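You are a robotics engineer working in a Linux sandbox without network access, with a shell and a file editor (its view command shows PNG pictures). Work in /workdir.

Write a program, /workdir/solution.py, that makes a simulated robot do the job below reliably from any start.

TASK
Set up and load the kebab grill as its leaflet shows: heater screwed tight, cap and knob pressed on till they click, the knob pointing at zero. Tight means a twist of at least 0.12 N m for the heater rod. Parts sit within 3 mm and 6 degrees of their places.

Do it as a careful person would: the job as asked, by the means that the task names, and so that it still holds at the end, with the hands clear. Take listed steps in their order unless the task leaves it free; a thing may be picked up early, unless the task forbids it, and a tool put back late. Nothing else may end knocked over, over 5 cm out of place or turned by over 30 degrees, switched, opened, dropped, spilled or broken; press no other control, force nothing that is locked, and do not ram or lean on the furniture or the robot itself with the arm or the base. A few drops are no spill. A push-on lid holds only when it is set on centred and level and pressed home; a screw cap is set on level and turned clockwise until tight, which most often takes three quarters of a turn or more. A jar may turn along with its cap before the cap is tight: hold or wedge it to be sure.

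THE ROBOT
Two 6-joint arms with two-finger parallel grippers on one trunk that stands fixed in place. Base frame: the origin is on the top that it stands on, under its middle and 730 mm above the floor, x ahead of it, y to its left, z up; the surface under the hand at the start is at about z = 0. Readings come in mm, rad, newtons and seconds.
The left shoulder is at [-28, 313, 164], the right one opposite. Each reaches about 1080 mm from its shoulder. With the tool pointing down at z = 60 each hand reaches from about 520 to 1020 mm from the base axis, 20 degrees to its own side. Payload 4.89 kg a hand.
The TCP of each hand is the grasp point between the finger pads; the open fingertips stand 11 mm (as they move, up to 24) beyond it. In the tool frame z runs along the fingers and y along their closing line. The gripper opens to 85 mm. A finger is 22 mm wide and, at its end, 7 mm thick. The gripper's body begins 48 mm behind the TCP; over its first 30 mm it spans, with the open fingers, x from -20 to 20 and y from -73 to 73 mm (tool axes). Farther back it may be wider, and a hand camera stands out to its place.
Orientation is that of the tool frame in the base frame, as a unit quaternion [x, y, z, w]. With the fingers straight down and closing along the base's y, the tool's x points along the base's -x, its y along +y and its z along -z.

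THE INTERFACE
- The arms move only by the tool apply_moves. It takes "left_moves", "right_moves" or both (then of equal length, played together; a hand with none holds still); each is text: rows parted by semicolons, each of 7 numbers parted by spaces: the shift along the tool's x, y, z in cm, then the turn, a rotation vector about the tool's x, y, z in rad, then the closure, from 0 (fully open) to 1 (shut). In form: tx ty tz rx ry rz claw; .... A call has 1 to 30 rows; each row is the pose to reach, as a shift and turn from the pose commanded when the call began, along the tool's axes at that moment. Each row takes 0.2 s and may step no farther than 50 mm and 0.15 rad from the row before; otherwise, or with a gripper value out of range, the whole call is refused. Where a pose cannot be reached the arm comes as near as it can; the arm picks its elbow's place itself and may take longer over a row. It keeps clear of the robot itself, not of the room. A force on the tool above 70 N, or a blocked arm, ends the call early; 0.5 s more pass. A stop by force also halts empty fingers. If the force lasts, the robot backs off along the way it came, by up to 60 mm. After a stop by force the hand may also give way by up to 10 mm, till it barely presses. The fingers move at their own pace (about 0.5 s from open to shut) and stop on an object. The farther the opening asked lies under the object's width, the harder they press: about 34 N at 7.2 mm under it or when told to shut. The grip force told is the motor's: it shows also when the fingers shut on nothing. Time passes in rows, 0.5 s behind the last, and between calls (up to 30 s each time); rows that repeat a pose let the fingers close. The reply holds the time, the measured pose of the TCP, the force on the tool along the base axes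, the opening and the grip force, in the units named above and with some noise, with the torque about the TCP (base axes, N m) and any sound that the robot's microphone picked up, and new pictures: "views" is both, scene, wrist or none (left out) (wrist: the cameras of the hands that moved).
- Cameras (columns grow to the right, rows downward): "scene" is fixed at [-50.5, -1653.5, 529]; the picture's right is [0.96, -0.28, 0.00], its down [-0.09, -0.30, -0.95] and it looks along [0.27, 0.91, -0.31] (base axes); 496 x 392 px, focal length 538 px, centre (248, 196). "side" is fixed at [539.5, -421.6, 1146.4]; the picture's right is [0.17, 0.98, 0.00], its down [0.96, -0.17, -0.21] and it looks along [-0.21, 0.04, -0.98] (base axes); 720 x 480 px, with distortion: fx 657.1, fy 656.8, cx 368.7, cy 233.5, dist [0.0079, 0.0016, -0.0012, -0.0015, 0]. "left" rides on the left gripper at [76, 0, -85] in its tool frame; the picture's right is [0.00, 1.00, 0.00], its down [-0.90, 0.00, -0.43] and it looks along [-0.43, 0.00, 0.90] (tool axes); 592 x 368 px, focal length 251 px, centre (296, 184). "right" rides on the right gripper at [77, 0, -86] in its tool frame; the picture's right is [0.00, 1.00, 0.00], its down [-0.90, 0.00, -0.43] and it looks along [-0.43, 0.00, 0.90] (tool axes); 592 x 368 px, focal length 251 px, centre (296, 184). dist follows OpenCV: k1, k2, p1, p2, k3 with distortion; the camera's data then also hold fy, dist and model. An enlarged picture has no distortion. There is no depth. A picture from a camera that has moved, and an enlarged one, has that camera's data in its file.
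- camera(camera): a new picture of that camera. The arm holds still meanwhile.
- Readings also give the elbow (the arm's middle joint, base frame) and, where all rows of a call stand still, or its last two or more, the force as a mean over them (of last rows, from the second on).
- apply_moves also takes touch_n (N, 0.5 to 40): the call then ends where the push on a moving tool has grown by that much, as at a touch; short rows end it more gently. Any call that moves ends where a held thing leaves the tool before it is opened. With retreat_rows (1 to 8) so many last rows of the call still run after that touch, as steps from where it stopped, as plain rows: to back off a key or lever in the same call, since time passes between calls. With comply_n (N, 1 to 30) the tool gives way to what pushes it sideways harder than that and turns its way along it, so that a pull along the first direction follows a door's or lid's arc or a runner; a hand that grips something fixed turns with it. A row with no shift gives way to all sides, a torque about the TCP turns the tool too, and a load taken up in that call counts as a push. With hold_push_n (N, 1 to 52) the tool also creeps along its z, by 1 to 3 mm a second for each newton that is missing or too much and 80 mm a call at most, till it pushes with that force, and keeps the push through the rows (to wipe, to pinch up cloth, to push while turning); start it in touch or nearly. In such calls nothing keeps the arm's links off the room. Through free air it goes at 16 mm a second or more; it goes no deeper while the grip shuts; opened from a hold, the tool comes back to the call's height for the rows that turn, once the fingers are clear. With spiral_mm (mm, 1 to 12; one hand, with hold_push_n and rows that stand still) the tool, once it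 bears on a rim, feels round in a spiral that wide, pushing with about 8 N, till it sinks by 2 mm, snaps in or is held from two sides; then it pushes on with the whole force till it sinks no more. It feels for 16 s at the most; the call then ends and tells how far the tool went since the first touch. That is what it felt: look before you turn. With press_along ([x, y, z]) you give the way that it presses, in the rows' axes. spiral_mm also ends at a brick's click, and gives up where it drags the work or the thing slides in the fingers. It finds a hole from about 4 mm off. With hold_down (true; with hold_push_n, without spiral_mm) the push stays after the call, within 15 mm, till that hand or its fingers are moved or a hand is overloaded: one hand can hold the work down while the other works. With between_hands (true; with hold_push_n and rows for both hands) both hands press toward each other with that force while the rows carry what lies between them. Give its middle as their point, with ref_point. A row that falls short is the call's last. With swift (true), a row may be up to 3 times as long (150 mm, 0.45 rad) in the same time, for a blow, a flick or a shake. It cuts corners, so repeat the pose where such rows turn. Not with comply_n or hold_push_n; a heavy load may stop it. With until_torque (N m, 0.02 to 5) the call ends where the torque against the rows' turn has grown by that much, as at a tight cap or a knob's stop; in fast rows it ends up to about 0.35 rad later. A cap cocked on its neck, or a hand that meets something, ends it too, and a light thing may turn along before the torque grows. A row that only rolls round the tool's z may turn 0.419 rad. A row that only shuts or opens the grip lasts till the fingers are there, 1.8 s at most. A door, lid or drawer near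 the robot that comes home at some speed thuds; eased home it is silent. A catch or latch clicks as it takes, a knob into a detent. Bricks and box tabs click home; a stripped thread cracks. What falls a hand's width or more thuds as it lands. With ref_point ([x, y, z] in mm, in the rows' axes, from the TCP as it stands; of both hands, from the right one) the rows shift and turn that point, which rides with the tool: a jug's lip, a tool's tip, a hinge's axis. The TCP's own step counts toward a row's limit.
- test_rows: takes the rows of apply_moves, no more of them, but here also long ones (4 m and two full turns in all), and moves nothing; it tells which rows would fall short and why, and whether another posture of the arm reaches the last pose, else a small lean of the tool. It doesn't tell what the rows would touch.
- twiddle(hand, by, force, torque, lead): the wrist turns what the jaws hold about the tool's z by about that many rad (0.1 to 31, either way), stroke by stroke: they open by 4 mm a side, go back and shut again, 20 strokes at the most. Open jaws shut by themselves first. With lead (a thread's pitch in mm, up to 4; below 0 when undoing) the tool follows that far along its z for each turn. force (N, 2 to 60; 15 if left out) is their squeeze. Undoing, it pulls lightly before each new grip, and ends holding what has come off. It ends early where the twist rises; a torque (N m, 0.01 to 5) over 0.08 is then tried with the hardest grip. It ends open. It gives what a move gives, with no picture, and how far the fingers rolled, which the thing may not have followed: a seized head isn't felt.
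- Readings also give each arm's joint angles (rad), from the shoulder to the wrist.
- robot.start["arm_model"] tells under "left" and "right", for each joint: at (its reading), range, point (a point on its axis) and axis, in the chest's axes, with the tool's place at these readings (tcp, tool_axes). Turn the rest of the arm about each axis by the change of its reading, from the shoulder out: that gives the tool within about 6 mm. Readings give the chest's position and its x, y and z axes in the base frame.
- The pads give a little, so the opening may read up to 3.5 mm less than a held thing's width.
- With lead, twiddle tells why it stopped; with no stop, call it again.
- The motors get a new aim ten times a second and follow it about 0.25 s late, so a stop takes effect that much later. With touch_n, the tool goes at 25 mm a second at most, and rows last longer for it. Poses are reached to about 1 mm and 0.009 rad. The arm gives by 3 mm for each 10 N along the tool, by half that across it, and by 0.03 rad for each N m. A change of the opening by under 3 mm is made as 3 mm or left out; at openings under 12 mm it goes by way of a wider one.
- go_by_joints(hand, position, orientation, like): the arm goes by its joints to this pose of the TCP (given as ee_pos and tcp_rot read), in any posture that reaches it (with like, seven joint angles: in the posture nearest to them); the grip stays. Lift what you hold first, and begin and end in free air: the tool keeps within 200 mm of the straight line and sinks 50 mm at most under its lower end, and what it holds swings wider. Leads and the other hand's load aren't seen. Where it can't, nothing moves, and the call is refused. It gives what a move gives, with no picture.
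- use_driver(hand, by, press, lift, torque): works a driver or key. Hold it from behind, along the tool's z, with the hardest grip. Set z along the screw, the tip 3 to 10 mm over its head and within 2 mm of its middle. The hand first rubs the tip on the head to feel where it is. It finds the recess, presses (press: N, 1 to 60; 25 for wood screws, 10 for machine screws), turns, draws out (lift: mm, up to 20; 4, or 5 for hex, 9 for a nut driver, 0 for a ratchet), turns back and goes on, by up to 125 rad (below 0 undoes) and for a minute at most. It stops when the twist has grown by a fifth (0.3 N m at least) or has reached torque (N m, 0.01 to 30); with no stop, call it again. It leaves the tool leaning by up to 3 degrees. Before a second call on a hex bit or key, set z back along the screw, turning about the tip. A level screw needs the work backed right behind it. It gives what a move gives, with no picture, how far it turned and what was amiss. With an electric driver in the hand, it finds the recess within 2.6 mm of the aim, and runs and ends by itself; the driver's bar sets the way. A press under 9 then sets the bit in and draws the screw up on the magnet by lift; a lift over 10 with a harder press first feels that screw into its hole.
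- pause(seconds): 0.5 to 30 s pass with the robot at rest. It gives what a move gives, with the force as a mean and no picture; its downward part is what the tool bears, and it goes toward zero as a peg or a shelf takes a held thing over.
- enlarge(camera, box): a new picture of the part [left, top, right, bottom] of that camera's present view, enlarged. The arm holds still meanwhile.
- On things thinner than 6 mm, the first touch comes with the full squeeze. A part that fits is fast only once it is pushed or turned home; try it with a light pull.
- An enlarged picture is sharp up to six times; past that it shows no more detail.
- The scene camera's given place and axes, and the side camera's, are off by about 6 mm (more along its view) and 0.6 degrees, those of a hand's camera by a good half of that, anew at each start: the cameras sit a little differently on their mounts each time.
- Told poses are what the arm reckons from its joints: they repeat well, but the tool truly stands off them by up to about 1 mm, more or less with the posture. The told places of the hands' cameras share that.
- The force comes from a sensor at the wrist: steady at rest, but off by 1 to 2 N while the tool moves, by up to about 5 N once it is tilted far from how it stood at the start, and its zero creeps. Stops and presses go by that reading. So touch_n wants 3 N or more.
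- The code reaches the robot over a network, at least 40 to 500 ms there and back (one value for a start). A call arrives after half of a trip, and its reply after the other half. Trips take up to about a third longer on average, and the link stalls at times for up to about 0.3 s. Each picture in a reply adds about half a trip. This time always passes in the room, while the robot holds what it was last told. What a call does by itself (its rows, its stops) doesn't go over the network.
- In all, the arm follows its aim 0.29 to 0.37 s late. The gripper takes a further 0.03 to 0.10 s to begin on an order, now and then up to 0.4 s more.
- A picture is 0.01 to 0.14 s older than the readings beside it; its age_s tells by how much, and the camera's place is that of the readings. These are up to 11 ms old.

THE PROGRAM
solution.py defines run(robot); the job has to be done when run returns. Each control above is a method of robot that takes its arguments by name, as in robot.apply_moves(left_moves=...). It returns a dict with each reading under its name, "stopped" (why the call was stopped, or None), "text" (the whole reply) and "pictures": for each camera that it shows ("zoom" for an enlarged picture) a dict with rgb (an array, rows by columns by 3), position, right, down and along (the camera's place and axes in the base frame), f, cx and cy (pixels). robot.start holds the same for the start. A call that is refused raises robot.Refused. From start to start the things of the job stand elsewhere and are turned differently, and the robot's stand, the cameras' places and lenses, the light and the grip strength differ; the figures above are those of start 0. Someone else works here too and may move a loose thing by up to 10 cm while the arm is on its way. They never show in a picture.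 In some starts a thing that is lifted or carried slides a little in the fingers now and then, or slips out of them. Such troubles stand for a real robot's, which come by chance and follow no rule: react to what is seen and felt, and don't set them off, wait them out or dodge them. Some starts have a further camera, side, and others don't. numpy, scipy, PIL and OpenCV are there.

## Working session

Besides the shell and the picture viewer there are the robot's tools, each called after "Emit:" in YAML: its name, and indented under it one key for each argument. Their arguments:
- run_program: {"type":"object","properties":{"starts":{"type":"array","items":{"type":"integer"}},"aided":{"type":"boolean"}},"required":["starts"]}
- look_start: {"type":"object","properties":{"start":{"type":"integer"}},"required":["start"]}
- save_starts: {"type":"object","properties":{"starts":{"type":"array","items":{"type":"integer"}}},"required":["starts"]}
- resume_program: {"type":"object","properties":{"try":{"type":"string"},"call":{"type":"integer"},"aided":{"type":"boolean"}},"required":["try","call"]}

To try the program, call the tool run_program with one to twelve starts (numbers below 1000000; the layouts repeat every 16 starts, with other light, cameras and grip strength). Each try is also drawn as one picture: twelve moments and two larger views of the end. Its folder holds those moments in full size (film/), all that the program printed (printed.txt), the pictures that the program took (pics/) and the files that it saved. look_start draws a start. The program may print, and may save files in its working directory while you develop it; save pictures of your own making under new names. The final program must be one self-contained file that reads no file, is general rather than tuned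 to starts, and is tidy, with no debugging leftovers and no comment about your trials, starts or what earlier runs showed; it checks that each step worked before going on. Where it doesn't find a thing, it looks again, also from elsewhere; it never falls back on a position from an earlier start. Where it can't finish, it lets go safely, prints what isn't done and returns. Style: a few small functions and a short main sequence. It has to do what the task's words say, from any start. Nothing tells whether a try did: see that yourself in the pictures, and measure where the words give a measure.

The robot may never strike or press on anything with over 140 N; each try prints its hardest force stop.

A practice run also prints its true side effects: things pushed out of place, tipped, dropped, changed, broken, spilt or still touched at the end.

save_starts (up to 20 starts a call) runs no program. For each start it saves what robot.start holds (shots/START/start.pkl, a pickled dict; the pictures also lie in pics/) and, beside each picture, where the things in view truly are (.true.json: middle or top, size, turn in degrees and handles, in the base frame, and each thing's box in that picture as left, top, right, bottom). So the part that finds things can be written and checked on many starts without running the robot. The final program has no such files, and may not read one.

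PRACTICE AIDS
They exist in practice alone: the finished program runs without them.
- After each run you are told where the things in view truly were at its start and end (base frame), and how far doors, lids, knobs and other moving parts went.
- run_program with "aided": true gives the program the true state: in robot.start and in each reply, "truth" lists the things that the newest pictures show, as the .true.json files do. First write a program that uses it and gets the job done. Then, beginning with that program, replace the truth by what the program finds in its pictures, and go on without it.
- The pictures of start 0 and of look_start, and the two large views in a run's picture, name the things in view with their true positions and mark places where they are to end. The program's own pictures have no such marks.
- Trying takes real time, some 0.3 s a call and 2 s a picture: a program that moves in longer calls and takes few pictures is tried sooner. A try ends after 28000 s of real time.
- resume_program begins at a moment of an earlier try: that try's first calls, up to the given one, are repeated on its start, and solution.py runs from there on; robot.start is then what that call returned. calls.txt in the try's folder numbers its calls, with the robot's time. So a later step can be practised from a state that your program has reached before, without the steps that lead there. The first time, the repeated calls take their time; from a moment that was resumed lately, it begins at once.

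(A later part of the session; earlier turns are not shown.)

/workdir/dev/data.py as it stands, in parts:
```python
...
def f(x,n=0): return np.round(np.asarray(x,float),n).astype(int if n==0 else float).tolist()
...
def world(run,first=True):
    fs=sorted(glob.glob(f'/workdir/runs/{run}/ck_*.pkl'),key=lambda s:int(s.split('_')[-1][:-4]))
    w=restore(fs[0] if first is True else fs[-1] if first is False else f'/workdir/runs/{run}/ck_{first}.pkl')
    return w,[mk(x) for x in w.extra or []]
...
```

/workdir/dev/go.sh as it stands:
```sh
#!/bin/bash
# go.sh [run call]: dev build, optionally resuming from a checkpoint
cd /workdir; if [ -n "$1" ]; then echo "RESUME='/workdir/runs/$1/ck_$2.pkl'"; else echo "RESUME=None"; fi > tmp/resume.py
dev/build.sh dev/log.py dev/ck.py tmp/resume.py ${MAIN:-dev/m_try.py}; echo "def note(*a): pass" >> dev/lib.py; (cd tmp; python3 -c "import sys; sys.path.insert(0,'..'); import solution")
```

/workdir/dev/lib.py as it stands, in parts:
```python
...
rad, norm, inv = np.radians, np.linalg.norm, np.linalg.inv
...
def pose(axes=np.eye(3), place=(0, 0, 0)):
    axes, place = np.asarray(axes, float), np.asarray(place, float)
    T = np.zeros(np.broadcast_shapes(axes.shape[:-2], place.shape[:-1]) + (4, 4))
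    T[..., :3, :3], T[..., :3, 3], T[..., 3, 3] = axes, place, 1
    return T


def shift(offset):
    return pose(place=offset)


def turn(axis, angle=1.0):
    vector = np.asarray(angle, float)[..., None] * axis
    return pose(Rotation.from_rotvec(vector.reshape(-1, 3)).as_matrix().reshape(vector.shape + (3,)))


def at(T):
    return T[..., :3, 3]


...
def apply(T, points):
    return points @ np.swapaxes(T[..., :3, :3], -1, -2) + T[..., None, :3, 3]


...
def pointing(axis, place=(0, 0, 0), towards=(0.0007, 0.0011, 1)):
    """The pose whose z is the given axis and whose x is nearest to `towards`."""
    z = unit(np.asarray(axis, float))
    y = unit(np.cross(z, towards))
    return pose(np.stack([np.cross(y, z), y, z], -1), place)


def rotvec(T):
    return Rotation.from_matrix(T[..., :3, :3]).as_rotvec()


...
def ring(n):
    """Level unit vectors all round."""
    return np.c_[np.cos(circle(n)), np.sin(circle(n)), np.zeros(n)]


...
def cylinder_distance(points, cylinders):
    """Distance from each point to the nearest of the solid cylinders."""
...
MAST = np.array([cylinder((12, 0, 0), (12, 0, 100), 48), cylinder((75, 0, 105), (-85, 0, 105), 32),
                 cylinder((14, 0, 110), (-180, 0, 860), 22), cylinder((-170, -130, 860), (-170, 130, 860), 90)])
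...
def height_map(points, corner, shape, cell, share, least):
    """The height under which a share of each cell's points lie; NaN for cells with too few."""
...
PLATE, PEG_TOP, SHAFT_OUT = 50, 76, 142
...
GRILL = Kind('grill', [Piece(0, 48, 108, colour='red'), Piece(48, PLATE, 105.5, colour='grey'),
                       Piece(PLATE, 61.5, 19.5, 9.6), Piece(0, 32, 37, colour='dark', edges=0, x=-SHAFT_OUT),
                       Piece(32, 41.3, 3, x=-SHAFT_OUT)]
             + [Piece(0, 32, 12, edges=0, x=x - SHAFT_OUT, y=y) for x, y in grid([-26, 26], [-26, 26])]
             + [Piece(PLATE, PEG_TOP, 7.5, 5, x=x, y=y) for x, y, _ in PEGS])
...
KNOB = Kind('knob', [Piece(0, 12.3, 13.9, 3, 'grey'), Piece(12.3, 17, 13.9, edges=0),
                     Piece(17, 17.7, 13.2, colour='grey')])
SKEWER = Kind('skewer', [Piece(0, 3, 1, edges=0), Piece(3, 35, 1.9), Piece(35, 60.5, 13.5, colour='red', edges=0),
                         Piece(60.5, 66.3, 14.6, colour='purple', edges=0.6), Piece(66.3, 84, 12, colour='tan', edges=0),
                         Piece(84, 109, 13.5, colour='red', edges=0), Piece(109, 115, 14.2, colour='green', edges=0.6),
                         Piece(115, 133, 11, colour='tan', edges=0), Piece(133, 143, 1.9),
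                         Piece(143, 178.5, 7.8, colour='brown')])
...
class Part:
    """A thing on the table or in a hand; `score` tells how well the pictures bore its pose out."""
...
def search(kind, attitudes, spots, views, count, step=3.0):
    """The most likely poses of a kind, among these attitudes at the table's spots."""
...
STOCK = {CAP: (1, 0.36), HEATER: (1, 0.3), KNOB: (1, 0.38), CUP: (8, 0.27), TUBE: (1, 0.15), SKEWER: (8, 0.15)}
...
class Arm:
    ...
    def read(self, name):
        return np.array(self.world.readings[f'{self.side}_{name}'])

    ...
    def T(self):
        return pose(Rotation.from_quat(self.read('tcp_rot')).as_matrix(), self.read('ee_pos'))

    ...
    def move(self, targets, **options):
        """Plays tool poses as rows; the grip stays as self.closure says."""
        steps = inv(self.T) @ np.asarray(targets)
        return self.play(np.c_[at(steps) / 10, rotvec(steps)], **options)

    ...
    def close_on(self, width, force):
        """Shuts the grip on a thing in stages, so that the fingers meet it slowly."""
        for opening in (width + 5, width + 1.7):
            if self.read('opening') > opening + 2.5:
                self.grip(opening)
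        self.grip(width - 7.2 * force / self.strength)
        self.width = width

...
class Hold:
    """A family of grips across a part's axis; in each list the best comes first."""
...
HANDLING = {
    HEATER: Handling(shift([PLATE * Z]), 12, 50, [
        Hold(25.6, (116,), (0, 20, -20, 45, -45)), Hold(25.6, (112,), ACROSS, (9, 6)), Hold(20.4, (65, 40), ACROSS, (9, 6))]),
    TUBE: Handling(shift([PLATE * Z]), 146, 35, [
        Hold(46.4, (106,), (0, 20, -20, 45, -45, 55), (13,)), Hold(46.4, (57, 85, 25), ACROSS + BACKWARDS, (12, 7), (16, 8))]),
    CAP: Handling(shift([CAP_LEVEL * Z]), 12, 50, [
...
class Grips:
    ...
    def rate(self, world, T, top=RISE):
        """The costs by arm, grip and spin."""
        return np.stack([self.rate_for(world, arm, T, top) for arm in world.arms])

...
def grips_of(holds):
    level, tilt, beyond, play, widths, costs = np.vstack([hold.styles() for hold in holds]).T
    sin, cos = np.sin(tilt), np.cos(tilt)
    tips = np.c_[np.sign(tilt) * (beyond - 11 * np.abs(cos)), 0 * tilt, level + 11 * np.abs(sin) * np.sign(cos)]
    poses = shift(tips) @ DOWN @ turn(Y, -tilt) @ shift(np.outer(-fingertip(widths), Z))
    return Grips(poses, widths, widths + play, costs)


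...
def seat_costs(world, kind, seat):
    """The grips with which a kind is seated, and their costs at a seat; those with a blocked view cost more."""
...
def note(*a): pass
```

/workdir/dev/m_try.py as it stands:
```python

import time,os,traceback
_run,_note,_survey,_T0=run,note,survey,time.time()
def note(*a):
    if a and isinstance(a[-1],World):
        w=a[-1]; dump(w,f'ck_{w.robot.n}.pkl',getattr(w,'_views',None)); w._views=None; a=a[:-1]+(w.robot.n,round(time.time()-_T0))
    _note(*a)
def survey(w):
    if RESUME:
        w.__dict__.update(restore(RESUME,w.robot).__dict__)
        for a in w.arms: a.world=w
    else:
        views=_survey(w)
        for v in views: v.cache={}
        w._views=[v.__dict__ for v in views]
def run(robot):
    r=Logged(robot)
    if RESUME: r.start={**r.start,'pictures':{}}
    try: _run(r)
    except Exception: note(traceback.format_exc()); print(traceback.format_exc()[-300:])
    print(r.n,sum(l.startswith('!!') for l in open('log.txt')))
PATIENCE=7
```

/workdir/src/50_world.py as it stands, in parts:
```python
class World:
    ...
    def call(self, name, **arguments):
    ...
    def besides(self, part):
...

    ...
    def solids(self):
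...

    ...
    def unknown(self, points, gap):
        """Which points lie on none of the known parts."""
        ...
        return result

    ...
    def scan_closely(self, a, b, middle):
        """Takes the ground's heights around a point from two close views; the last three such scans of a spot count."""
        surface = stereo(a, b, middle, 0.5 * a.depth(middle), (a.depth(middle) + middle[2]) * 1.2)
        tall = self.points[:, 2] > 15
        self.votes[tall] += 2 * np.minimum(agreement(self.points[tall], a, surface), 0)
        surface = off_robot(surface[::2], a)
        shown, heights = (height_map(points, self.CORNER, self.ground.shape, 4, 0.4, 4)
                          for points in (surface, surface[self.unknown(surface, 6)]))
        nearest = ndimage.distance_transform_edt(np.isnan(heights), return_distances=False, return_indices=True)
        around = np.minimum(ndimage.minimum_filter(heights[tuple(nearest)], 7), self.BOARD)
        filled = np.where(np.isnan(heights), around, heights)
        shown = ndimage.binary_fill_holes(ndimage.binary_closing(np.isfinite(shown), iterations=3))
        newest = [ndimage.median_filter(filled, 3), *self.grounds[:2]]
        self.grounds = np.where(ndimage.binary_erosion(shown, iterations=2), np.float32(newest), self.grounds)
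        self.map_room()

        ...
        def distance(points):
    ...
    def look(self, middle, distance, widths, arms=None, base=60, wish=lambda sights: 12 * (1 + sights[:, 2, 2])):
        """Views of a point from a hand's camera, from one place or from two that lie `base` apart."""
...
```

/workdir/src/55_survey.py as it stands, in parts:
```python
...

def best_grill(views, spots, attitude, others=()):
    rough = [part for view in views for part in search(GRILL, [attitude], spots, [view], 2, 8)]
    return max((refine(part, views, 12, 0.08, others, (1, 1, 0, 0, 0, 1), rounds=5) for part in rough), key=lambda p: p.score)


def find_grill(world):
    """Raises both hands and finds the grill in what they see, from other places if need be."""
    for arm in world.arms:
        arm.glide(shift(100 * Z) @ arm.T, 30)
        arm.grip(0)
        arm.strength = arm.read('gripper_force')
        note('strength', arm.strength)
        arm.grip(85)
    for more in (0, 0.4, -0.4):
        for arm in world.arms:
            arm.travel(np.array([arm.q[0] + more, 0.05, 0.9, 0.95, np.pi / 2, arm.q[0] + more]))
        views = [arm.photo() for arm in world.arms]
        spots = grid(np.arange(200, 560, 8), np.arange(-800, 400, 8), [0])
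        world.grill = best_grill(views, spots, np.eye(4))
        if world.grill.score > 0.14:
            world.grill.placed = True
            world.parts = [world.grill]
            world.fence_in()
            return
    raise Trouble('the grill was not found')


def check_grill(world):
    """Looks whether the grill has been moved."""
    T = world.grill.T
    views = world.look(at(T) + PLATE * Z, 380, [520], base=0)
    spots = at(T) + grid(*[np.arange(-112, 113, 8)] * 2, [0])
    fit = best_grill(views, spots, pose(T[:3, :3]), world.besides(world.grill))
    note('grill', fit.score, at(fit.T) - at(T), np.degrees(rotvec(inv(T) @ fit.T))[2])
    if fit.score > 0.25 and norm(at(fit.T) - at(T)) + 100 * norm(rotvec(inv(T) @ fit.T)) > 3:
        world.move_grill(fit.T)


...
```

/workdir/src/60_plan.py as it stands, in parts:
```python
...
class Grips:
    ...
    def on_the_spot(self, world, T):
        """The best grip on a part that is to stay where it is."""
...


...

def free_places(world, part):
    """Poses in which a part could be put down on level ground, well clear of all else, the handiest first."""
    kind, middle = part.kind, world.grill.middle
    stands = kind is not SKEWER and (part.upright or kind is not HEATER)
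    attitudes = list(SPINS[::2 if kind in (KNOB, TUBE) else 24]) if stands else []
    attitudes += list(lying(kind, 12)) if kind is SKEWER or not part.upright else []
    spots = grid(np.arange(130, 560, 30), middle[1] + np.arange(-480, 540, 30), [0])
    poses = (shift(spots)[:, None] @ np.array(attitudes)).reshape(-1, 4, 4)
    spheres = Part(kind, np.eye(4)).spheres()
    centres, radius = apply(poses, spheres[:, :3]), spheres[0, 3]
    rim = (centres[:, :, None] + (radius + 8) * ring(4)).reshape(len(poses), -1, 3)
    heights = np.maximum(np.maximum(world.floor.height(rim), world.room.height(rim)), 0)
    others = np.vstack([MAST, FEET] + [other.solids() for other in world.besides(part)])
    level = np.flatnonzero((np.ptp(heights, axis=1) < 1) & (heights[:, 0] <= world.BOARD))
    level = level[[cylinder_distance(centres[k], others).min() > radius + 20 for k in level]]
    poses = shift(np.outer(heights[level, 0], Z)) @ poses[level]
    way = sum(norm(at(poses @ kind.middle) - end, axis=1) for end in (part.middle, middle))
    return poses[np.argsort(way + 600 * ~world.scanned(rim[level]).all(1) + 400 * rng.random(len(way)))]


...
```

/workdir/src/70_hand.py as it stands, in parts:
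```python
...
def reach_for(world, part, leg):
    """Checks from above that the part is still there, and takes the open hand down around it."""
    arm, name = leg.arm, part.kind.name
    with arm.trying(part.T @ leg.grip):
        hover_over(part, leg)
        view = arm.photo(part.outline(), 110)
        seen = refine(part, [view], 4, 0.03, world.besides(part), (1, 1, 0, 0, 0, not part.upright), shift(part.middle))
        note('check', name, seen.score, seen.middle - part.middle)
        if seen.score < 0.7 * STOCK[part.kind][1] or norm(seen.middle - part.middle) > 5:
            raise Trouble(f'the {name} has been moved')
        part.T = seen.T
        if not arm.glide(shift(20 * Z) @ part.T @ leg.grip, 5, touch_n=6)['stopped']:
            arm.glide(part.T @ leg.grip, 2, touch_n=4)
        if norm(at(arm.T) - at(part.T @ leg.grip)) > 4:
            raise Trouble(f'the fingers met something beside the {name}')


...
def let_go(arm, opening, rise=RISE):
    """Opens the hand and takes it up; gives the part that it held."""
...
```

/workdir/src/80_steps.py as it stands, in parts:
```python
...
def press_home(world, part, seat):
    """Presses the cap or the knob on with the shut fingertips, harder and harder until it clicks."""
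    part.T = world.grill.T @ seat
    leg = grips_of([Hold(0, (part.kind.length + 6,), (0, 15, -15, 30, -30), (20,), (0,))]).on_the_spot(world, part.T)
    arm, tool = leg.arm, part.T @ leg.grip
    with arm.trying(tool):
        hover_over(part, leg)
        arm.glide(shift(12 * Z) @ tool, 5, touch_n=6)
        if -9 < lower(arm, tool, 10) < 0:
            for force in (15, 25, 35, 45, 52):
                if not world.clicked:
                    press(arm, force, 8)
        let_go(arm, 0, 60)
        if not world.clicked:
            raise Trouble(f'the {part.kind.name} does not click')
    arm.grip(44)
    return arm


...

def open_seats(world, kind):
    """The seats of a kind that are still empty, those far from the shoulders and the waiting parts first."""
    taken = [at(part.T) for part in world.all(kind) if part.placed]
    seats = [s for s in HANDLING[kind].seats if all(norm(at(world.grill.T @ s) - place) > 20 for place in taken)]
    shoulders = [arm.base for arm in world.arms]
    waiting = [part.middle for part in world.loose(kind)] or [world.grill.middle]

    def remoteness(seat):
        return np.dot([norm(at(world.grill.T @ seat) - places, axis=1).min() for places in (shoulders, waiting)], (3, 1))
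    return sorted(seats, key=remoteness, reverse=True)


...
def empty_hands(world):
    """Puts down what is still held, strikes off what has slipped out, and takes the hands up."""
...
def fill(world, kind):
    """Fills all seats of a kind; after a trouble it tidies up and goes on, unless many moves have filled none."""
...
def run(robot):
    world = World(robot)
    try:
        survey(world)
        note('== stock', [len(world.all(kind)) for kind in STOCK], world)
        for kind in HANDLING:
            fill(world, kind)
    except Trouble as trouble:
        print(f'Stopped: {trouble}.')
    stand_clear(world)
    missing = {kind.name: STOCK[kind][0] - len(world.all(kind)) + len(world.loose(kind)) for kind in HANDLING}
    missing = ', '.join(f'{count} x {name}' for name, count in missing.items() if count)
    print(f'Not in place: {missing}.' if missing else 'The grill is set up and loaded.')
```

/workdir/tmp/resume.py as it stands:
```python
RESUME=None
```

View /workdir/tmp/m.png

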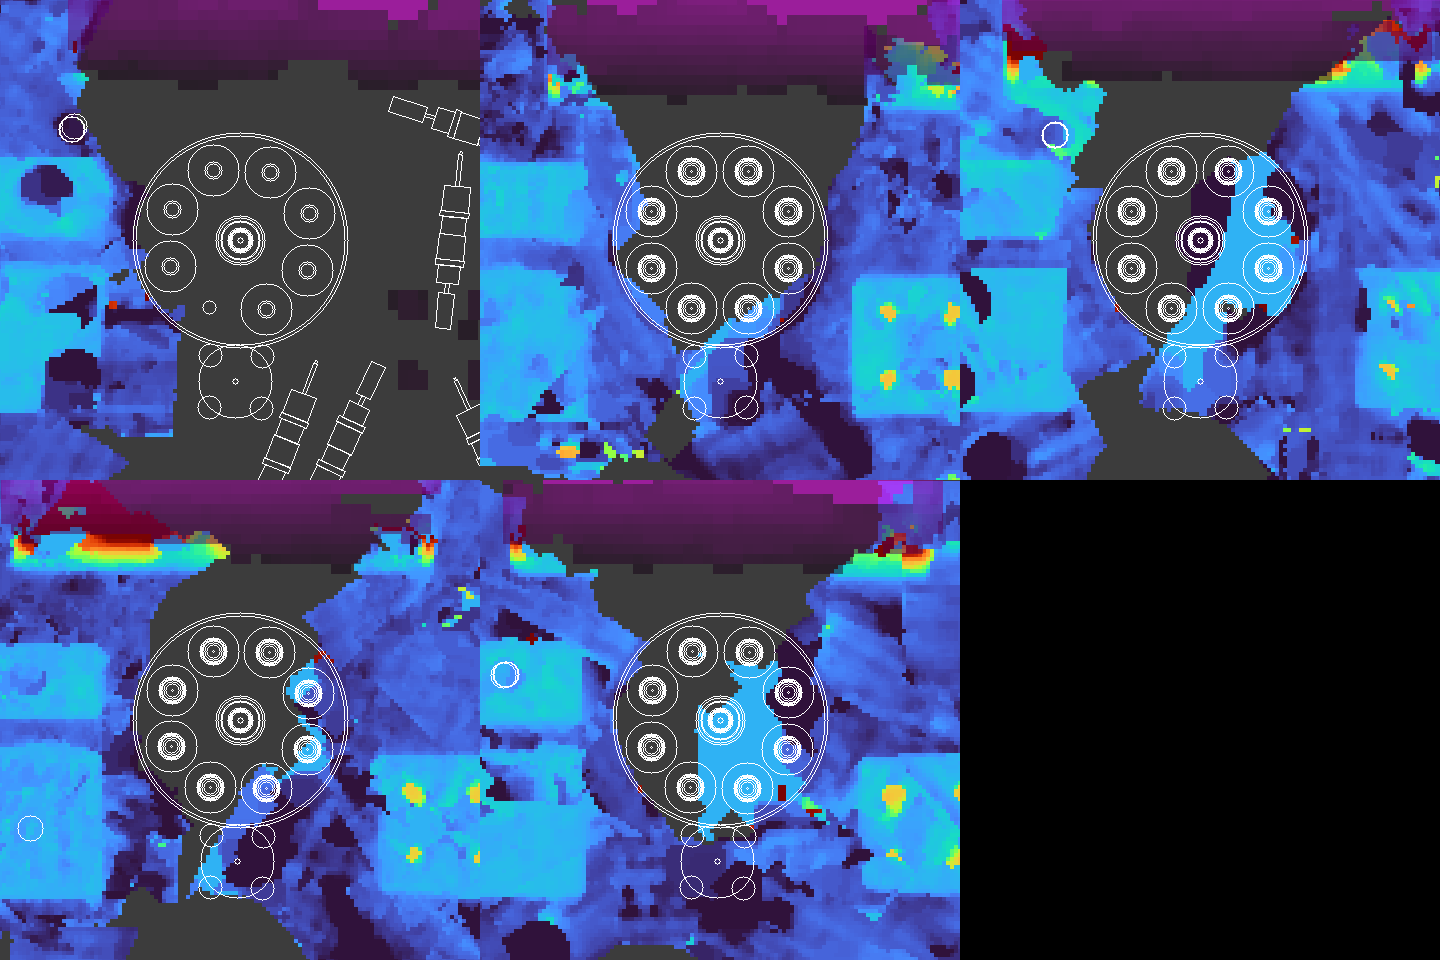

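```bash
cd /workdir; dev/go.sh; cat > dev/_a.py <<'E'
from why import *
import copy,lib
PRESS=[Hold(0,(KNOB.length+6,),(0,15,-15,30,-30,45,-45,60,-60),(20,),(0,))]
def room(w,T):
    v=copy.copy(w); v.grill=Part(GRILL,T,placed=True)
    v.parts=[v.grill]+[Part(k,T@s,placed=True) for k in HANDLING for s in HANDLING[k].seats if k is not KNOB]
    v.left,v.right=v.arms=[copy.copy(a) for a in w.arms]
    for a in v.arms: a.world=v
    seat=HANDLING[KNOB].seats[0]
    c=seat_costs(v,KNOB,seat)[1]; p=grips_of(PRESS).rate(v,T@seat)
    return c,p
for run in sys.argv[1:]:
    fs=sorted(glob.glob(f'/workdir/runs/{run}/ck_*.pkl'),key=lambda s:int(s.split('_')[-1][:-4]))
    w,_=world(run,True); print(run,at(w.grill.T)); t=time.time()
    for dx,dy in ((0,0),(15,0),(28,0),(20,15),(20,-15)):
        line=''
        for th in (-27,-20,-10,0,10,20,27):
            c,p=room(w,shift([dx,dy,0])@w.grill.T@turn(Z,rad(th)))
            line+=f' | {np.isfinite(c[0]).sum():2d},{np.isfinite(c[1]).sum():2d} {np.isfinite(p[0]).sum():2d},{np.isfinite(p[1]).sum():2d} {min(c.min(),99):4.1f}'
        print(f'{dx:3d} {dy:3d}',line)
    print(time.time()-t)
E
cd dev; python3 _a.py 037_start19 037_start23 036_start24 037_start26 027_start9 027_start0 027_start2 027_start5 015_start13
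```

```text
037_start19 [ 375.38 -495.68    0.  ]
  0   0  | 39, 8 26,10  2.4 | 30, 2 22, 4  2.8 |  9, 0 10, 1  5.0 |  2, 0  6, 0  7.3 |  0, 8  1, 6  5.1 |  0,28  0,21  3.8 |  0,49  0,28  3.5
 15   0  | 44,12 25,10  2.1 | 34, 2 18, 4  2.5 | 24, 0 14, 3  3.8 |  4, 0  6, 1  5.7 |  0,12  1,12  4.5 |  0,40  0,24  3.3 |  0,59  0,34  3.1
 28   0  | 48,12 28,13  2.0 | 38, 6 18, 7  2.4 | 26, 0 15, 4  3.3 |  8, 4  8, 7  4.9 |  0,31  1,18  3.9 |  0,47  0,28  3.1 |  0,61  0,37  2.9
 20  15  | 44,16 31,15  1.8 | 40, 6 26, 8  2.3 | 24, 0 17, 3  3.1 |  8, 0 10, 0  4.9 |  2,12  4,11  4.6 |  0,40  0,22  3.4 |  0,53  0,30  3.1
 20 -15  | 48,10 22, 8  2.2 | 28, 2 17, 5  2.6 | 16, 0 12, 6  4.0 |  6, 5  4, 8  5.0 |  0,32  1,20  3.7 |  0,53  0,30  3.1 |  0,67  0,39  2.9
7.734791278839111
037_start23 [ 379.85 -498.85    0.  ]
  0   0  |  0, 6  0, 8  6.4 |  0, 2  0, 4 10.0 |  0, 0  0, 0 99.0 |  0, 0  0, 1 99.0 |  0,12  0,10  4.7 |  0,40  0,24  3.5 |  0,57  0,31  3.3
 15   0  |  0,12  0, 9  5.8 |  0, 2  0, 4  9.0 |  0, 0  0, 4 99.0 |  0, 3  0, 5  6.5 |  0,24  0,17  4.1 |  0,49  0,28  3.2 |  0,63  0,37  3.0
 28   0  |  0,12  0,15  5.6 |  0, 2  0, 7  8.4 |  0, 0  0, 4 99.0 |  0,13  0,12  4.8 |  0,36  0,22  3.5 |  0,55  0,32  3.0 |  0,69  0,39  2.8
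 20  15  |  0,12  0,15  5.5 |  0, 6  0, 6  7.6 |  0, 0  0, 4 99.0 |  0, 0  0, 4 99.0 |  0,18  0,16  4.4 |  0,41  0,24  3.2 |  0,61  0,33  3.0
 20 -15  |  0, 8  0, 9  6.2 |  0, 2  0, 6 10.4 |  0, 0  0, 5 99.0 |  0,10  0,11  4.6 |  0,40  0,25  3.4 |  0,59  0,32  3.0 |  0,75  0,42  2.8
7.148646593093872
036_start24 [ 325.3  -444.92    0.  ]
  0   0  | 11,16 27,11  3.6 |  0, 0 14, 3 99.0 |  0, 0  2, 0 99.0 |  0, 0  0, 0 99.0 |  0, 0  0, 0 99.0 |  0, 0  0, 0 99.0 |  0, 0  0, 0 99.0
 15   0  | 36,18 34,12  2.4 |  6, 6 22, 4  4.2 |  0, 0  9, 1 99.0 |  0, 0  2, 0 99.0 |  0, 0  2, 0 99.0 |  0, 0  0, 1 99.0 |  0, 0  0, 2 99.0
 28   0  | 47,20 38,16  1.9 | 25, 8 27, 6  3.1 |  4, 0 20, 2 10.6 |  0, 0  5, 0 99.0 |  0, 0  3, 0 99.0 |  0, 0  0, 1 99.0 |  0, 6  0, 5  7.5
 20  15  | 46,20 41,16  1.9 | 20,10 29, 9  3.2 |  0, 0 16, 1 99.0 |  0, 0  3, 0 99.0 |  0, 0  2, 0 99.0 |  0, 0  0, 0 99.0 |  0, 0  0, 2 99.0
 20 -15  | 36,18 34,11  2.6 |  6, 6 22, 5  4.5 |  0, 0 10, 1 99.0 |  0, 0  2, 0 99.0 |  0, 0  0, 0 99.0 |  0, 0  0, 2 99.0 |  0, 0  0, 2 99.0
6.674482107162476
037_start26 [ 326.12 -445.17    0.  ]
  0   0  | 15,14 27,11  3.6 |  0, 0 14, 3 99.0 |  0, 0  2, 0 99.0 |  0, 0  0, 0 99.0 |  0, 0  0, 0 99.0 |  0, 0  0, 0 99.0 |  0, 0  0, 0 99.0
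 15   0  | 38,18 34,12  2.4 |  8, 6 22, 4  4.1 |  0, 0  9, 1 99.0 |  0, 0  2, 0 99.0 |  0, 0  2, 0 99.0 |  0, 0  0, 1 99.0 |  0, 0  0, 2 99.0
 28   0  | 45,18 38,16  1.9 | 26, 6 27, 6  3.1 |  5, 0 20, 2 10.4 |  0, 0  5, 0 99.0 |  0, 0  3, 0 99.0 |  0, 0  0, 1 99.0 |  0, 6  0, 5  7.3
 20  15  | 43,14 43,16  1.9 | 22, 8 29, 9  3.1 |  0, 0 17, 2 99.0 |  0, 0  3, 0 99.0 |  0, 0  2, 0 99.0 |  0, 0  0, 0 99.0 |  0, 0  0, 2 99.0
 20 -15  | 39,18 34, 9  2.6 |  6, 6 22, 5  4.4 |  0, 0 10, 1 99.0 |  0, 0  2, 0 99.0 |  0, 0  0, 0 99.0 |  0, 0  0, 2 99.0 |  0, 6  0, 5  8.7
7.348989963531494
027_start9 [ 375.35 -494.96    0.  ]
  0   0  | 49, 8 33,10  2.3 | 35, 2 26, 4  2.8 |  9, 0 12, 1  4.9 |  2, 0  6, 0  7.3 |  0, 8  1, 6  5.1 |  0,26  0,20  3.9 |  0,48  0,28  3.5
 15   0  | 58,12 35,10  2.1 | 42, 2 22, 6  2.5 | 24, 0 17, 3  3.8 |  4, 0  6, 1  5.7 |  0,12  1,13  4.5 |  0,40  0,22  3.3 |  0,59  0,35  3.1
 28   0  | 64,12 38,15  2.0 | 48, 6 24, 7  2.4 | 26, 0 17, 4  3.3 |  8, 4  8, 7  4.9 |  0,31  1,18  3.9 |  0,47  0,26  3.1 |  0,61  0,37  2.9
 20  15  | 65,16 41,15  1.8 | 48, 6 32, 8  2.3 | 24, 0 19, 3  3.1 |  8, 0 10, 0  4.8 |  2,11  5,11  4.6 |  0,40  0,22  3.4 |  0,53  0,30  3.1
 20 -15  | 58,11 29, 8  2.2 | 32, 2 21, 4  2.6 | 16, 0 12, 4  4.0 |  6, 5  4, 6  5.1 |  0,32  1,20  3.7 |  0,53  0,30  3.1 |  0,67  0,39  2.9
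10.491248369216919
027_start0 [ 364.6  -430.94    0.  ]
  0   0  | 76,28 49,20  1.4 | 56,18 42,10  1.8 | 24, 2 25, 4  3.3 | 12, 0 16, 1  5.9 |  0, 0  5, 0 99.0 |  0, 0  3, 1 99.0 |  0, 4  1, 3  6.3
 15   0  | 86,28 52,20  1.3 | 69,16 44,12  1.6 | 40, 6 30, 6  2.2 | 23, 0 20, 3  4.0 | 17, 0 10, 0  5.9 |  0, 2  4, 1  6.2 |  0,13  1, 7  4.9
 28   0  | 89,32 55,27  1.2 | 79,16 49,14  1.5 | 50, 6 32, 6  2.0 | 30, 0 26, 3  3.1 | 19, 0 12, 0  5.0 |  2, 4  4, 4  5.0 |  0,18  2,13  4.3
 20  15  | 90,36 56,27  1.2 | 78,24 51,18  1.4 | 46, 8 32,10  1.8 | 28, 0 25, 3  2.9 | 21, 0 18, 0  4.9 |  2, 0  5, 1  7.3 |  0,10  2, 5  4.9
 20 -15  | 80,24 51,20  1.4 | 60,16 41,10  1.7 | 38, 2 26, 4  2.5 | 22, 0 20, 1  4.1 |  3, 0  6, 0  6.1 |  0, 4  3, 3  5.1 |  0,19  1,14  4.3
11.919060468673706
027_start2 [ 374.86 -395.68    0.  ]
  0   0  | 92,40 58,28  1.2 | 78,24 49,18  1.3 | 43, 8 36,10  1.8 | 22, 0 24, 4  2.9 | 16, 0 17, 0  4.8 | 11, 0 12, 0  7.8 |  0, 4  1, 2  5.9
 15   0  | 100,38 59,29  1.1 | 88,24 52,23  1.3 | 58,12 41,10  1.6 | 38, 2 26, 4  2.3 | 25, 0 21, 0  4.0 | 15, 2 13, 1  6.0 |  4,10  4, 6  4.8
 28   0  | 102,52 61,32  1.1 | 90,28 53,26  1.2 | 66,12 43,13  1.5 | 44, 2 31, 6  2.1 | 34, 0 22, 3  3.4 | 23, 5 11, 3  5.0 |  8,21  6,14  4.4
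 20  15  | 104,56 61,35  1.1 | 92,32 56,27  1.2 | 70,16 44,12  1.4 | 44, 2 36, 4  1.9 | 35, 0 22, 3  2.9 | 23, 0 15, 1  4.9 | 15,10  8, 6  4.7
 20 -15  | 92,36 59,27  1.2 | 82,22 51,18  1.3 | 52, 6 38, 8  1.8 | 34, 0 26, 3  2.6 | 23, 0 18, 0  4.6 |  8, 6  7, 3  5.0 |  0,18  2,11  4.4
12.834123849868774
027_start5 [ 368.65 -397.71    0.  ]
  0   0  | 86,38 56,26  1.2 | 68,24 44,18  1.4 | 40, 8 34,10  2.1 | 16, 0 21, 1  3.7 | 13, 0 15, 0  5.7 | 11, 0  5, 0  9.9 |  0, 4  1, 1  6.5
 15   0  | 91,38 58,29  1.2 | 76,24 49,18  1.3 | 48, 8 37,10  1.7 | 28, 0 25, 3  2.6 | 21, 0 20, 0  4.5 | 17, 0  8, 1  6.9 |  0, 8  4, 5  5.0
 28   0  | 100,46 59,30  1.1 | 86,24 52,20  1.3 | 58,12 42, 9  1.6 | 42, 0 27, 3  2.3 | 31, 0 21, 0  3.9 | 17, 4  9, 3  5.3 |  4,13  4,10  4.5
 20  15  | 102,48 61,31  1.1 | 88,30 53,25  1.2 | 62,12 43,12  1.5 | 42, 2 28, 4  2.1 | 29, 0 21, 1  3.4 | 19, 0 16, 1  5.4 | 15, 4  6, 3  4.9
 20 -15  | 88,32 55,27  1.2 | 72,16 47,14  1.4 | 44, 6 31, 6  1.9 | 29, 0 25, 3  3.0 | 23, 0 16, 0  5.0 |  4, 4  5, 2  5.3 |  0,14  1, 9  4.6
12.563077449798584
015_start13 [ 389.19 -389.99   -0.  ]
  0   0  | 100,38 57,29  1.1 | 86,24 50,23  1.2 | 58,12 41,10  1.6 | 36, 2 26, 4  2.3 | 25, 0 21, 0  4.0 | 17, 2 14, 1  6.0 |  4,10  4, 6  4.8
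 15   0  | 102,52 59,32  1.1 | 88,32 51,25  1.2 | 68,12 43,13  1.5 | 44, 2 31, 6  2.0 | 35, 0 22, 3  3.2 | 23, 6 15, 5  4.9 |  8,24  6,18  4.2
 28   0  | 104,52 59,32  1.1 | 94,36 51,29  1.2 | 68,15 43,17  1.4 | 50, 2 35, 9  1.9 | 37, 0 23,10  2.9 | 25,17 13,14  4.4 | 12,34 10,22  3.4
 20  15  | 106,56 61,38  1.1 | 94,40 56,28  1.1 | 72,16 43,19  1.3 | 60, 2 37,10  1.8 | 37, 0 28, 6  2.5 | 27, 4 17, 9  4.3 | 23,28 12,18  4.3
 20 -15  | 96,46 57,30  1.1 | 84,28 51,20  1.3 | 66,10 39,11  1.7 | 44, 0 28, 7  2.3 | 33, 0 21, 4  3.8 |  8,11 11, 9  4.5 |  4,34  6,20  3.5
14.137388706207275
```

```bash
cd /workdir; sed -n 138,262p src/30_see.py; cat src/35_detect.py
```

```text
@lru_cache(96)
def layer(view, number, blur):
    """A view's likeness to a colour, or for number -1 its edges as vectors of twice their angle; last, its validity."""
    if blur:
        return cv2.GaussianBlur(layer(view, number, 0), (0, 0), blur)
    logs = np.log(cv2.GaussianBlur(view.rgb.astype(np.float32), (0, 0), 0.8) + 8)
    if number < 0:
        gx, gy = (cv2.Scharr(logs, -1, *order) / 32 for order in ((1, 0), (0, 1)))
        doubled = np.stack([dot(gx, gx) - dot(gy, gy), 2 * dot(gx, gy)], -1) / 3
        size = norm(doubled, axis=-1, keepdims=True) ** 0.5 + 1e-6
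        image = doubled / (size * (size + 0.04))
    else:
        middle, spread = np.float32(list(COLOURS.values())[number])
        shade = np.dstack([logs[..., ::2] - logs[..., 1:2], np.maximum.reduce(cv2.split(logs))])
        image = np.exp(-((shade - middle) / spread) ** 2 @ np.float32([0.5] * 3))
    return np.dstack([image, np.ones_like(view.hidden)]) * (1 - view.hidden[..., None])


class Match:
    """Tells how well the views bear out poses near a part's own; `blur` is the tolerance in mm."""

    def __init__(self, part, views, blur, others=(), density=1.0):
        self.terms, self.density, self.lines = [], density, [np.zeros((1, 6))]
        for view in (v for v in views if v.depth(part.middle) > 20):
            marks = part.kind.marks(apply(inv(part.T), at(view.T)[None])[0], density)
            for other in others:
                if segment_distance(other.middle[None], part.middle, at(view.T))[0] < 150:
                    local = apply(inv(other.T), np.vstack([apply(part.T, marks[:, :3]), at(view.T)]))
                    marks = marks[~other.kind.hides(local[:-1], local[-1])]
            points, ways = apply(part.T, marks[:, :3]), marks[:, 3:6] @ part.T[:3, :3].T
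            self.lines.append(np.c_[points, unit(np.cross(ways, points - at(view.T)))][marks[:, 7] < 0])
            sigma = 1.5 ** round(np.log(max(blur * view.f / view.depth(part.middle), 0.6)) / np.log(1.5))
            u, v = unit(view.project(points + ways) - view.project(points)).T
            doubled = np.c_[v * v - u * u, -2 * u * v] * np.sqrt(1 + sigma ** 2 / 4)
            for number in np.unique(marks[:, 7]).astype(int):
                k = marks[:, 7] == number
                self.terms.append((view, layer(view, max(number, -1), sigma), number, marks[k], doubled[k] if number < 0 else 1))

    def __call__(self, poses):
        sums = {}
        for view, image, number, marks, gains in self.terms:
            values = sample(image, view.project(apply(poses, marks[:, :3])))
            sums[number] = sums.get(number, 0) + np.stack([dot(values[..., :-1], gains), values[..., -1]]) @ marks[:, 6]
        means = {number: s[0] / (s[1] + (20 if number < 0 else 2) * self.density) for number, s in sums.items()}
        edges = [np.logaddexp(0, 40 * mean) / 40 for number, mean in means.items() if number < 0] or [np.zeros(len(poses))]
        colours = [mean for number, mean in means.items() if number >= 0] or [0.5]
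        return np.prod(edges, 0) ** (1 / len(edges)) * (0.3 + np.mean(colours, 0))

    def stiffness(self, frame):
        """How far the edges move in the views, squared, for small shifts and turns along a frame's axes."""
        lines = np.vstack(self.lines)
        across = lines[:, 3:] @ frame[:3, :3]
        moves = np.c_[across, np.cross(apply(inv(frame), lines[:, :3]), across)]
        return moves.T @ moves / len(moves)


def refine(part, views, reach, swing, others=(), free=(1, 1, 1, 1, 1, 0), frame=None, rounds=4, sharp=0.35):
    """Fits a part to the views, from up to `reach` mm and `swing` rad off, along the free axes of a frame."""
    frame = part.T @ part.kind.middle if frame is None else frame
    scale, mean = np.multiply(free, [reach] * 3 + [swing] * 3), np.zeros(6)

    def poses(steps):
        return frame @ shift(steps[..., :3] * scale[:3]) @ turn(steps[..., 3:] * scale[3:]) @ inv(frame) @ part.T

    for k, blur in enumerate(np.geomspace(max(reach / 3, 0.6), sharp, rounds)):
        match = Match(Part(part.kind, poses(mean)), views, blur, others)
        stiffness = match.stiffness(frame) * np.outer(scale, scale) / (blur * (1 if k else 2)) ** 2
        spread = np.linalg.cholesky(inv(stiffness + 2 * np.eye(6)))
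        for _ in range(4):
            steps = np.vstack([mean, mean + rng.normal(size=(80 if k else 160, 6)) @ spread.T])
            best = steps[np.argsort(0.003 * dot(steps, steps) - match(poses(steps)))[:10]]
            spread = np.linalg.cholesky(0.5 * (best - mean).T @ (best - mean) / len(best) + 0.3 * spread @ spread.T)
            mean = best.mean(0)
    fitted = Part(part.kind, poses(mean))
    fitted.score = Match(fitted, views, sharp, others)(fitted.T[None])[0]
    return fitted


def views_of(point, views, most=4):
    """The views that show a point most nearly head on."""
    shown = [v for v in views if v.depth(point) > 0 and sample(v.hidden, v.project(point[None]), 1)[0] == 0]
    return sorted(shown, key=lambda v: norm(point - at(v.T)) / np.sqrt(v.f))[:most]


def search(kind, attitudes, spots, views, count, step=3.0):
    """The most likely poses of a kind, among these attitudes at the table's spots."""
    found = []
    tiles = np.floor(spots[:, :2] / 90)
    for tile in np.unique(tiles, axis=0):
        places = spots[(tiles == tile).all(1)]
        near = views_of(places.mean(0) + at(attitudes[0] @ kind.middle) * Z, views, 4)
        for attitude in attitudes if len(near) >= min(len(views), 2) else ():
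            poses = shift(places) @ attitude
            scores = Match(Part(kind, shift(places.mean(0)) @ attitude), near, step * 0.55, density=0.5)(poses)
            found += [Part(kind, poses[k], scores[k]) for k in np.argsort(-scores)[:12]]
    return distinct(found, max(kind.radius, 15))[:count]


def distinct(parts, gap):
    """The best of each group of parts that lie within a gap of each other."""
    kept, middles = [], np.zeros((0, 3))
    for part in sorted(parts, key=lambda p: -p.score):
        if (norm(middles - part.middle, axis=1) > gap).all():
            kept, middles = kept + [part], np.vstack([middles, part.middle])
    return kept


def mount_error(views, grill):
    """How a hand's camera sits on its mount, from where its views show the grill's pegs."""
    marks = PEGS + PEG_TOP * Z
    fits = [refine(grill, [view], 12, 0.04, free=np.ones(6), rounds=7) for view in views]
    seen = [(view, apply(inv(view.T) @ fit.T, marks)) for view, fit in zip(views, fits) if fit.score > 0.25]
    if len(seen) < 4:
        raise Trouble('the grill did not show well enough to calibrate on')

    def misses(p):
        pegs = apply(grill.T @ shift(p[6:8] @ [X, Y]) @ turn(Z, p[8] / 100), marks)
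        cameras = [view.told @ shift(p[:3]) @ turn(p[3:6] / 600) for view, _ in seen]
        sights = [unit(apply(inv(camera), pegs)) - unit(local) for camera, (_, local) in zip(cameras, seen)]
        return np.r_[300 * np.ravel(sights), p[:6] / 8]

    p = least_squares(misses, np.zeros(9), loss='soft_l1', f_scale=0.5).x
    return shift(p[:3]) @ turn(p[3:6] / 600)


# How many there are of each kind, and the least score that counts as seeing one, in the order of their claims.
STOCK = {CAP: (1, 0.36), HEATER: (1, 0.3), KNOB: (1, 0.38), CUP: (8, 0.27), TUBE: (1, 0.15), SKEWER: (8, 0.15)}


def lying(kind, count):
    return shift(kind.radius * Z) @ turn(Z, circle(count)) @ turn(Y, np.pi / 2) @ inv(kind.middle)


def attitudes_of(kind):
    """The ways in which a kind may rest, in groups from the most likely on."""
    standing, over = [np.eye(4)], [shift(kind.length * Z) @ DOWN]
    if kind is SKEWER:
        pitch, yaw = grid([0, 0.35], circle(24)).T
        return [turn(Z, yaw) @ turn(Y, np.pi / 2 - pitch) @ shift(-112 * Z)]
    return {HEATER: [standing, lying(kind, 32)], TUBE: [standing, lying(kind, 36)[:18]],
            KNOB: [standing, lying(kind, 16)[:8]], CAP: [standing, over], CUP: [standing, over]}[kind]


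def spots_for(kind, views, box):
    """Where to search in a box (two corners), and how far apart; a skewer is searched for by its green ring."""
    step = 5 if kind is TUBE else 3
    spots = grid(*(np.arange(*ends, step) for ends in np.transpose(box)), [15, 35, 55] if kind is SKEWER else [5])
    if kind is not SKEWER:
        return spots, step
    green = sum(sample(layer(view, 0, 0.6), view.project(spots))[:, 0] > 0.27 for view in views)
    return spots[green >= 2], step


def overlap(part, others):
    pairs = [pair for other in others for pair in ((part, other), (other, part))]
    return any(cylinder_distance(a.middle[None], b.solids())[0] < 4 for a, b in pairs)


def detect(kind, views, box, known, wanted, credit):
    """Up to `wanted` parts of a kind that the views show within a box, besides the known things."""
    for view in views:
        view.hide([part for part in known if kind in (TUBE, KNOB) and part.kind is not GRILL])
    spots, step = spots_for(kind, views, box)
    found, fits = [], []
    for attitudes in attitudes_of(kind) if len(spots) else ():
        if sum(part.score > 1.25 * STOCK[kind][1] for part in found) < wanted:
            rough = [part for part in search(kind, attitudes, spots, views, 100, step) if not overlap(part, known)]
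            for part in sorted(rough, key=lambda p: -p.score * credit(p))[:3 * wanted + 5]:
                fits.append(refine(part, views_of(part.middle, views), 9, 0.25 if kind in (SKEWER, CUP) else 0.08, known))
                fits[-1].score *= credit(fits[-1])
            found = []
            for part in sorted(fits, key=lambda p: -p.score):
                if part.score > STOCK[kind][1] and not overlap(part, known + found):
                    found.append(part)
    for view in views:
        view.hide(())
    return found[:wanted]


def mark_angle(T, views):
    """The direction of the red mark on a knob at T, about its z; None if no mark shows."""
    plan = grid(*[np.arange(-10.4, 10.5, 0.2)] * 2)
    plan = plan[norm(plan, axis=1) < 10.5]
    face = apply(T, np.c_[plan, np.full(len(plan), KNOB.length + 1)])
    ways = []
    for view in (view for view in views if unit(at(view.T) - face[0]) @ axis_of(T) > 0.3):
        logs = np.log(sample(view.rgb, view.project(face)) + 8.0)
        red = logs[:, 0] - logs[:, 1] - np.median(logs[:, 0] - logs[:, 1])
        mark = plan[red > max(0.3, np.percentile(red, 98) / 2)]
        if 300 < len(mark) < 1300:
            way = np.linalg.eigh(np.cov(mark.T))[1][:, 1]
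            ways.append(way * np.sign(way @ mark.mean(0)))
    return np.arctan2(*np.sum(ways, 0)[::-1]) if ways else None
```

```bash
cd /workdir; python3 - <<'E'
def sub(fn,a,b,n=1):
    s=open(fn).read(); assert s.count(a)>=1,(fn,a); open(fn,'w').write(s.replace(a,b) if n==0 else s.replace(a,b,n))
sub('src/55_survey.py','''def best_grill(views, spots, attitude, others=()):
    rough = [part for view in views for part in search(GRILL, [attitude], spots, [view], 2, 8)]''','''def best_grill(views, spots, attitudes, others=()):
    rough = [part for view in views for part in search(GRILL, attitudes, spots, [view], 2, 8)]''')
sub('src/55_survey.py','best_grill(views, spots, np.eye(4))','best_grill(views, spots, [np.eye(4)])')
sub('src/55_survey.py','''def check_grill(world):
    """Looks whether the grill has been moved."""''','''def check_grill(world, turns=(0,)):
    """Looks whether the grill has been moved, or turned by one of these angles."""''')
sub('src/55_survey.py','best_grill(views, spots, pose(T[:3, :3]), world.besides(world.grill))','best_grill(views, spots, pose(T[:3, :3]) @ turn(Z, turns), world.besides(world.grill))')
sub('src/60_plan.py','''def free_places(world, part):''','''def presses(kind):
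    """The ways to press on a part's top with the shut fingertips."""
    return grips_of([Hold(0, (kind.length + 6,), (0, 15, -15, 30, -30), (20,), (0,))])


def knob_cost(world, T):
    """What it would cost to seat the knob and to press it, with the grill at T and all else in place."""
    real, seat = (world.grill, world.parts), HANDLING[KNOB].seats[0]
    world.grill = Part(GRILL, T)
    world.parts = [world.grill] + [Part(kind, T @ s) for kind in HANDLING if kind is not KNOB for s in HANDLING[kind].seats]
    cost = max(seat_costs(world, KNOB, seat)[1].min(), presses(KNOB).rate(world, T @ seat).min())
    world.grill, world.parts = real
    return cost


def stand_cost(world, step, angle):
    """The cost of the knob after a step and a turn of the grill, with that of the move and of what it would graze."""
    way = shift(np.outer([0.5, 1], step)) @ world.grill.T @ turn(Z, [angle / 2, angle])
    rim = np.vstack([(p.x, p.y, 7) + p.outer * ring(32) for p in GRILL.pieces if p.low == 0])
    points, others = apply(way, rim), np.vstack([MAST] + [part.solids() for part in world.besides(world.grill)])
    gap = np.min([cylinder_distance(points, others), world.room.distance(points), world.floor.distance(points)])
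    return knob_cost(world, way[1]) + max(8 - gap, 0) / 2 + norm(step) / 40 + 2 * abs(angle)


def free_places(world, part):''')
sub('src/80_steps.py','''grips_of([Hold(0, (part.kind.length + 6,), (0, 15, -15, 30, -30), (20,), (0,))]).on_the_spot''','presses(part.kind).on_the_spot')
sub('src/70_hand.py','''        if seen.score < 0.7 * STOCK[part.kind][1] or''','''        if seen.score < 0.7 * STOCK.get(part.kind, (1, 0.25))[1] or''')
sub('src/80_steps.py','''def open_seats(world, kind):''','''def slide_grill(world, goal):
    """Takes the bare grill by its socket and slides it to a pose nearby."""
    grill, start = world.grill, world.grill.T
    leg = grips_of([Hold(39, (PLATE + 2,), (0, 10, -10))]).on_the_spot(world, start)
    reach_for(world, grill, leg)
    leg.arm.close_on(leg.width, 50)
    whole, grasp = inv(grill.T) @ goal, inv(grill.T) @ leg.arm.T
    share = np.linspace(0, 1, 21)[1:, None]
    leg.arm.move(shift(2 * Z) @ grill.T @ shift(share * at(whole)) @ turn(share * rotvec(whole)) @ grasp, touch_n=35)
    moved = leg.arm.T @ inv(grasp)
    grill.T = pointing(Z, at(moved) * (1, 1, 0), moved[:3, 0])
    world.call('pause', seconds=0.5)
    let_go(leg.arm, leg.opening)
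    check_grill(world, np.linspace(0, rotvec(inv(grill.T) @ start)[2], 5))


def make_room(world):
    """Turns and shifts the grill a little, if it stands so that no hand could get at the knob once it is loaded."""
    T = world.grill.T
    note('knob cost', knob_cost(world, T))
    if knob_cost(world, T) < 6.5:
        return
    panel = at(T @ HANDLING[KNOB].seats[0])
    with suppress(Trouble):
        world.scan_closely(*world.look(panel, 300, [440]), panel)
    step, angle = min(product([0 * Z, *20 * ring(8)], rad([0, 12, -12, 19, -19, 24, -24])), key=lambda move: stand_cost(world, *move))
    goal = shift(step) @ T @ turn(Z, angle)
    note('stand', step, np.degrees(angle), knob_cost(world, goal), stand_cost(world, step, angle))
    for _ in range(4):
        if knob_cost(world, world.grill.T) > knob_cost(world, goal) + 1:
            try:
                slide_grill(world, goal)
            except Trouble as trouble:
                note('!!', world.robot.n, trouble)
                empty_hands(world)
                check_grill(world)
    note('== stand', at(world.grill.T) - at(T), np.degrees(rotvec(inv(T) @ world.grill.T)), world)


def open_seats(world, kind):''')
sub('src/80_steps.py','''        for kind in HANDLING:
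            fill(world, kind)
    except''','''        make_room(world)
        for kind in HANDLING:
            fill(world, kind)
    except''')
# phantoms
sub('src/50_world.py','''        shown, heights = (height_map(points, self.CORNER, self.ground.shape, 4, 0.4, 4)
                          for points in (surface, surface[self.unknown(surface, 6)]))
''','''        shown, heights = (height_map(points, self.CORNER, self.ground.shape, 4, 0.4, 4)
                          for points in (surface, surface[self.unknown(surface, 6)]))
''')
E
dev/go.sh; cat > dev/_a.py <<'E'
from why import *
for run in sys.argv[1:]:
    w,_=world(run,True); T=w.grill.T; t=time.time()
    moves=list(product([0 * Z, *20 * ring(8)], rad([0, 12, -12, 19, -19, 24, -24])))
    c=[stand_cost(w,*m) for m in moves]
    print(run,f(at(T)),round(knob_cost(w,T),1),round(time.time()-t))
    for k in np.argsort(c)[:3]:
        G=shift(moves[k][0])@T@turn(Z,moves[k][1])
        real=w.grill,w.parts; w.grill=Part(GRILL,G); sk=[]
        for j,s in enumerate(HANDLING[SKEWER].seats):
            w.parts=[w.grill]+[Part(kd,G@x,placed=True) for kd in HANDLING if kd is not KNOB for i,x in enumerate(HANDLING[kd].seats) if not(kd is SKEWER and i==j)]
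            sk.append(min(99,seat_costs(w,SKEWER,s)[1].min()))
        w.grill,w.parts=real
        print('   ',f(moves[k][0]),round(np.degrees(moves[k][1])),round(c[k],1),round(knob_cost(w,G),1),f(sk))
E
cd dev; python3 _a.py 037_start19 037_start23 036_start24 037_start26 027_start9 027_start0 027_start5
```

```text
037_start19 [375, -496, 0] 7.3 15
    [0, 0, 0] -24 3.3 2.5 [2, 1, 1, 1, 2, 2, 2, 2]
    [14, 14, 0] -24 3.4 2.1 [2, 1, 1, 0, 1, 2, 2, 2]
    [0, 20, 0] -24 3.5 2.2 [2, 1, 1, 0, 1, 2, 2, 2]
037_start23 [380, -499, 0] inf 14
    [14, 14, 0] 12 5.9 4.4 [1, 1, 1, 2, 2, 1, 2, 2]
    [0, 20, 0] 12 6.1 5.2 [1, 1, 1, 2, 2, 2, 2, 2]
    [20, 0, 0] 0 6.7 6.2 [1, 1, 1, 2, 2, 1, 2, 2]
036_start24 [325, -445, 0] inf 12
    [0, 20, 0] -24 4.9 3.5 [1, 0, 0, 0, 1, 2, 2, 2]
    [14, 14, 0] -19 6.0 3.8 [1, 0, 0, 0, 1, 2, 2, 2]
    [14, 14, 0] -24 6.1 2.5 [1, 0, 0, 0, 1, 2, 2, 2]
037_start26 [326, -445, 0] inf 12
    [14, 14, 0] -24 3.8 2.5 [1, 0, 0, 0, 1, 2, 2, 2]
    [20, 0, 0] -24 4.0 2.7 [1, 0, 0, 0, 1, 2, 2, 2]
    [14, 14, 0] -19 5.0 3.8 [1, 0, 0, 0, 1, 2, 2, 2]
027_start9 [375, -495, 0] 7.3 14
    [0, 0, 0] -24 3.3 2.4 [2, 1, 0, 0, 2, 2, 2, 2]
    [14, 14, 0] -24 3.4 2.1 [2, 1, 0, 0, 1, 2, 2, 2]
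    [0, 20, 0] -24 3.5 2.2 [2, 1, 0, 0, 1, 2, 2, 2]
027_start0 [365, -431, 0] 5.9 16
    [0, 0, 0] -24 2.3 1.5 [1, 0, 0, 0, 1, 2, 2, 2]
    [0, 0, 0] -19 2.5 1.9 [1, 0, 0, 0, 1, 2, 2, 2]
    [14, 14, 0] -19 2.6 1.4 [1, 0, 0, 0, 1, 1, 2, 2]
027_start5 [369, -398, 0] 3.7 19
    [14, 14, 0] -12 2.4 1.5 [1, 0, 0, 0, 1, 1, 2, 1]
    [14, 14, 0] -19 2.4 1.2 [1, 0, 0, 0, 1, 1, 2, 1]
    [14, 14, 0] -24 2.5 1.2 [1, 0, 0, 0, 1, 1, 2, 1]
```

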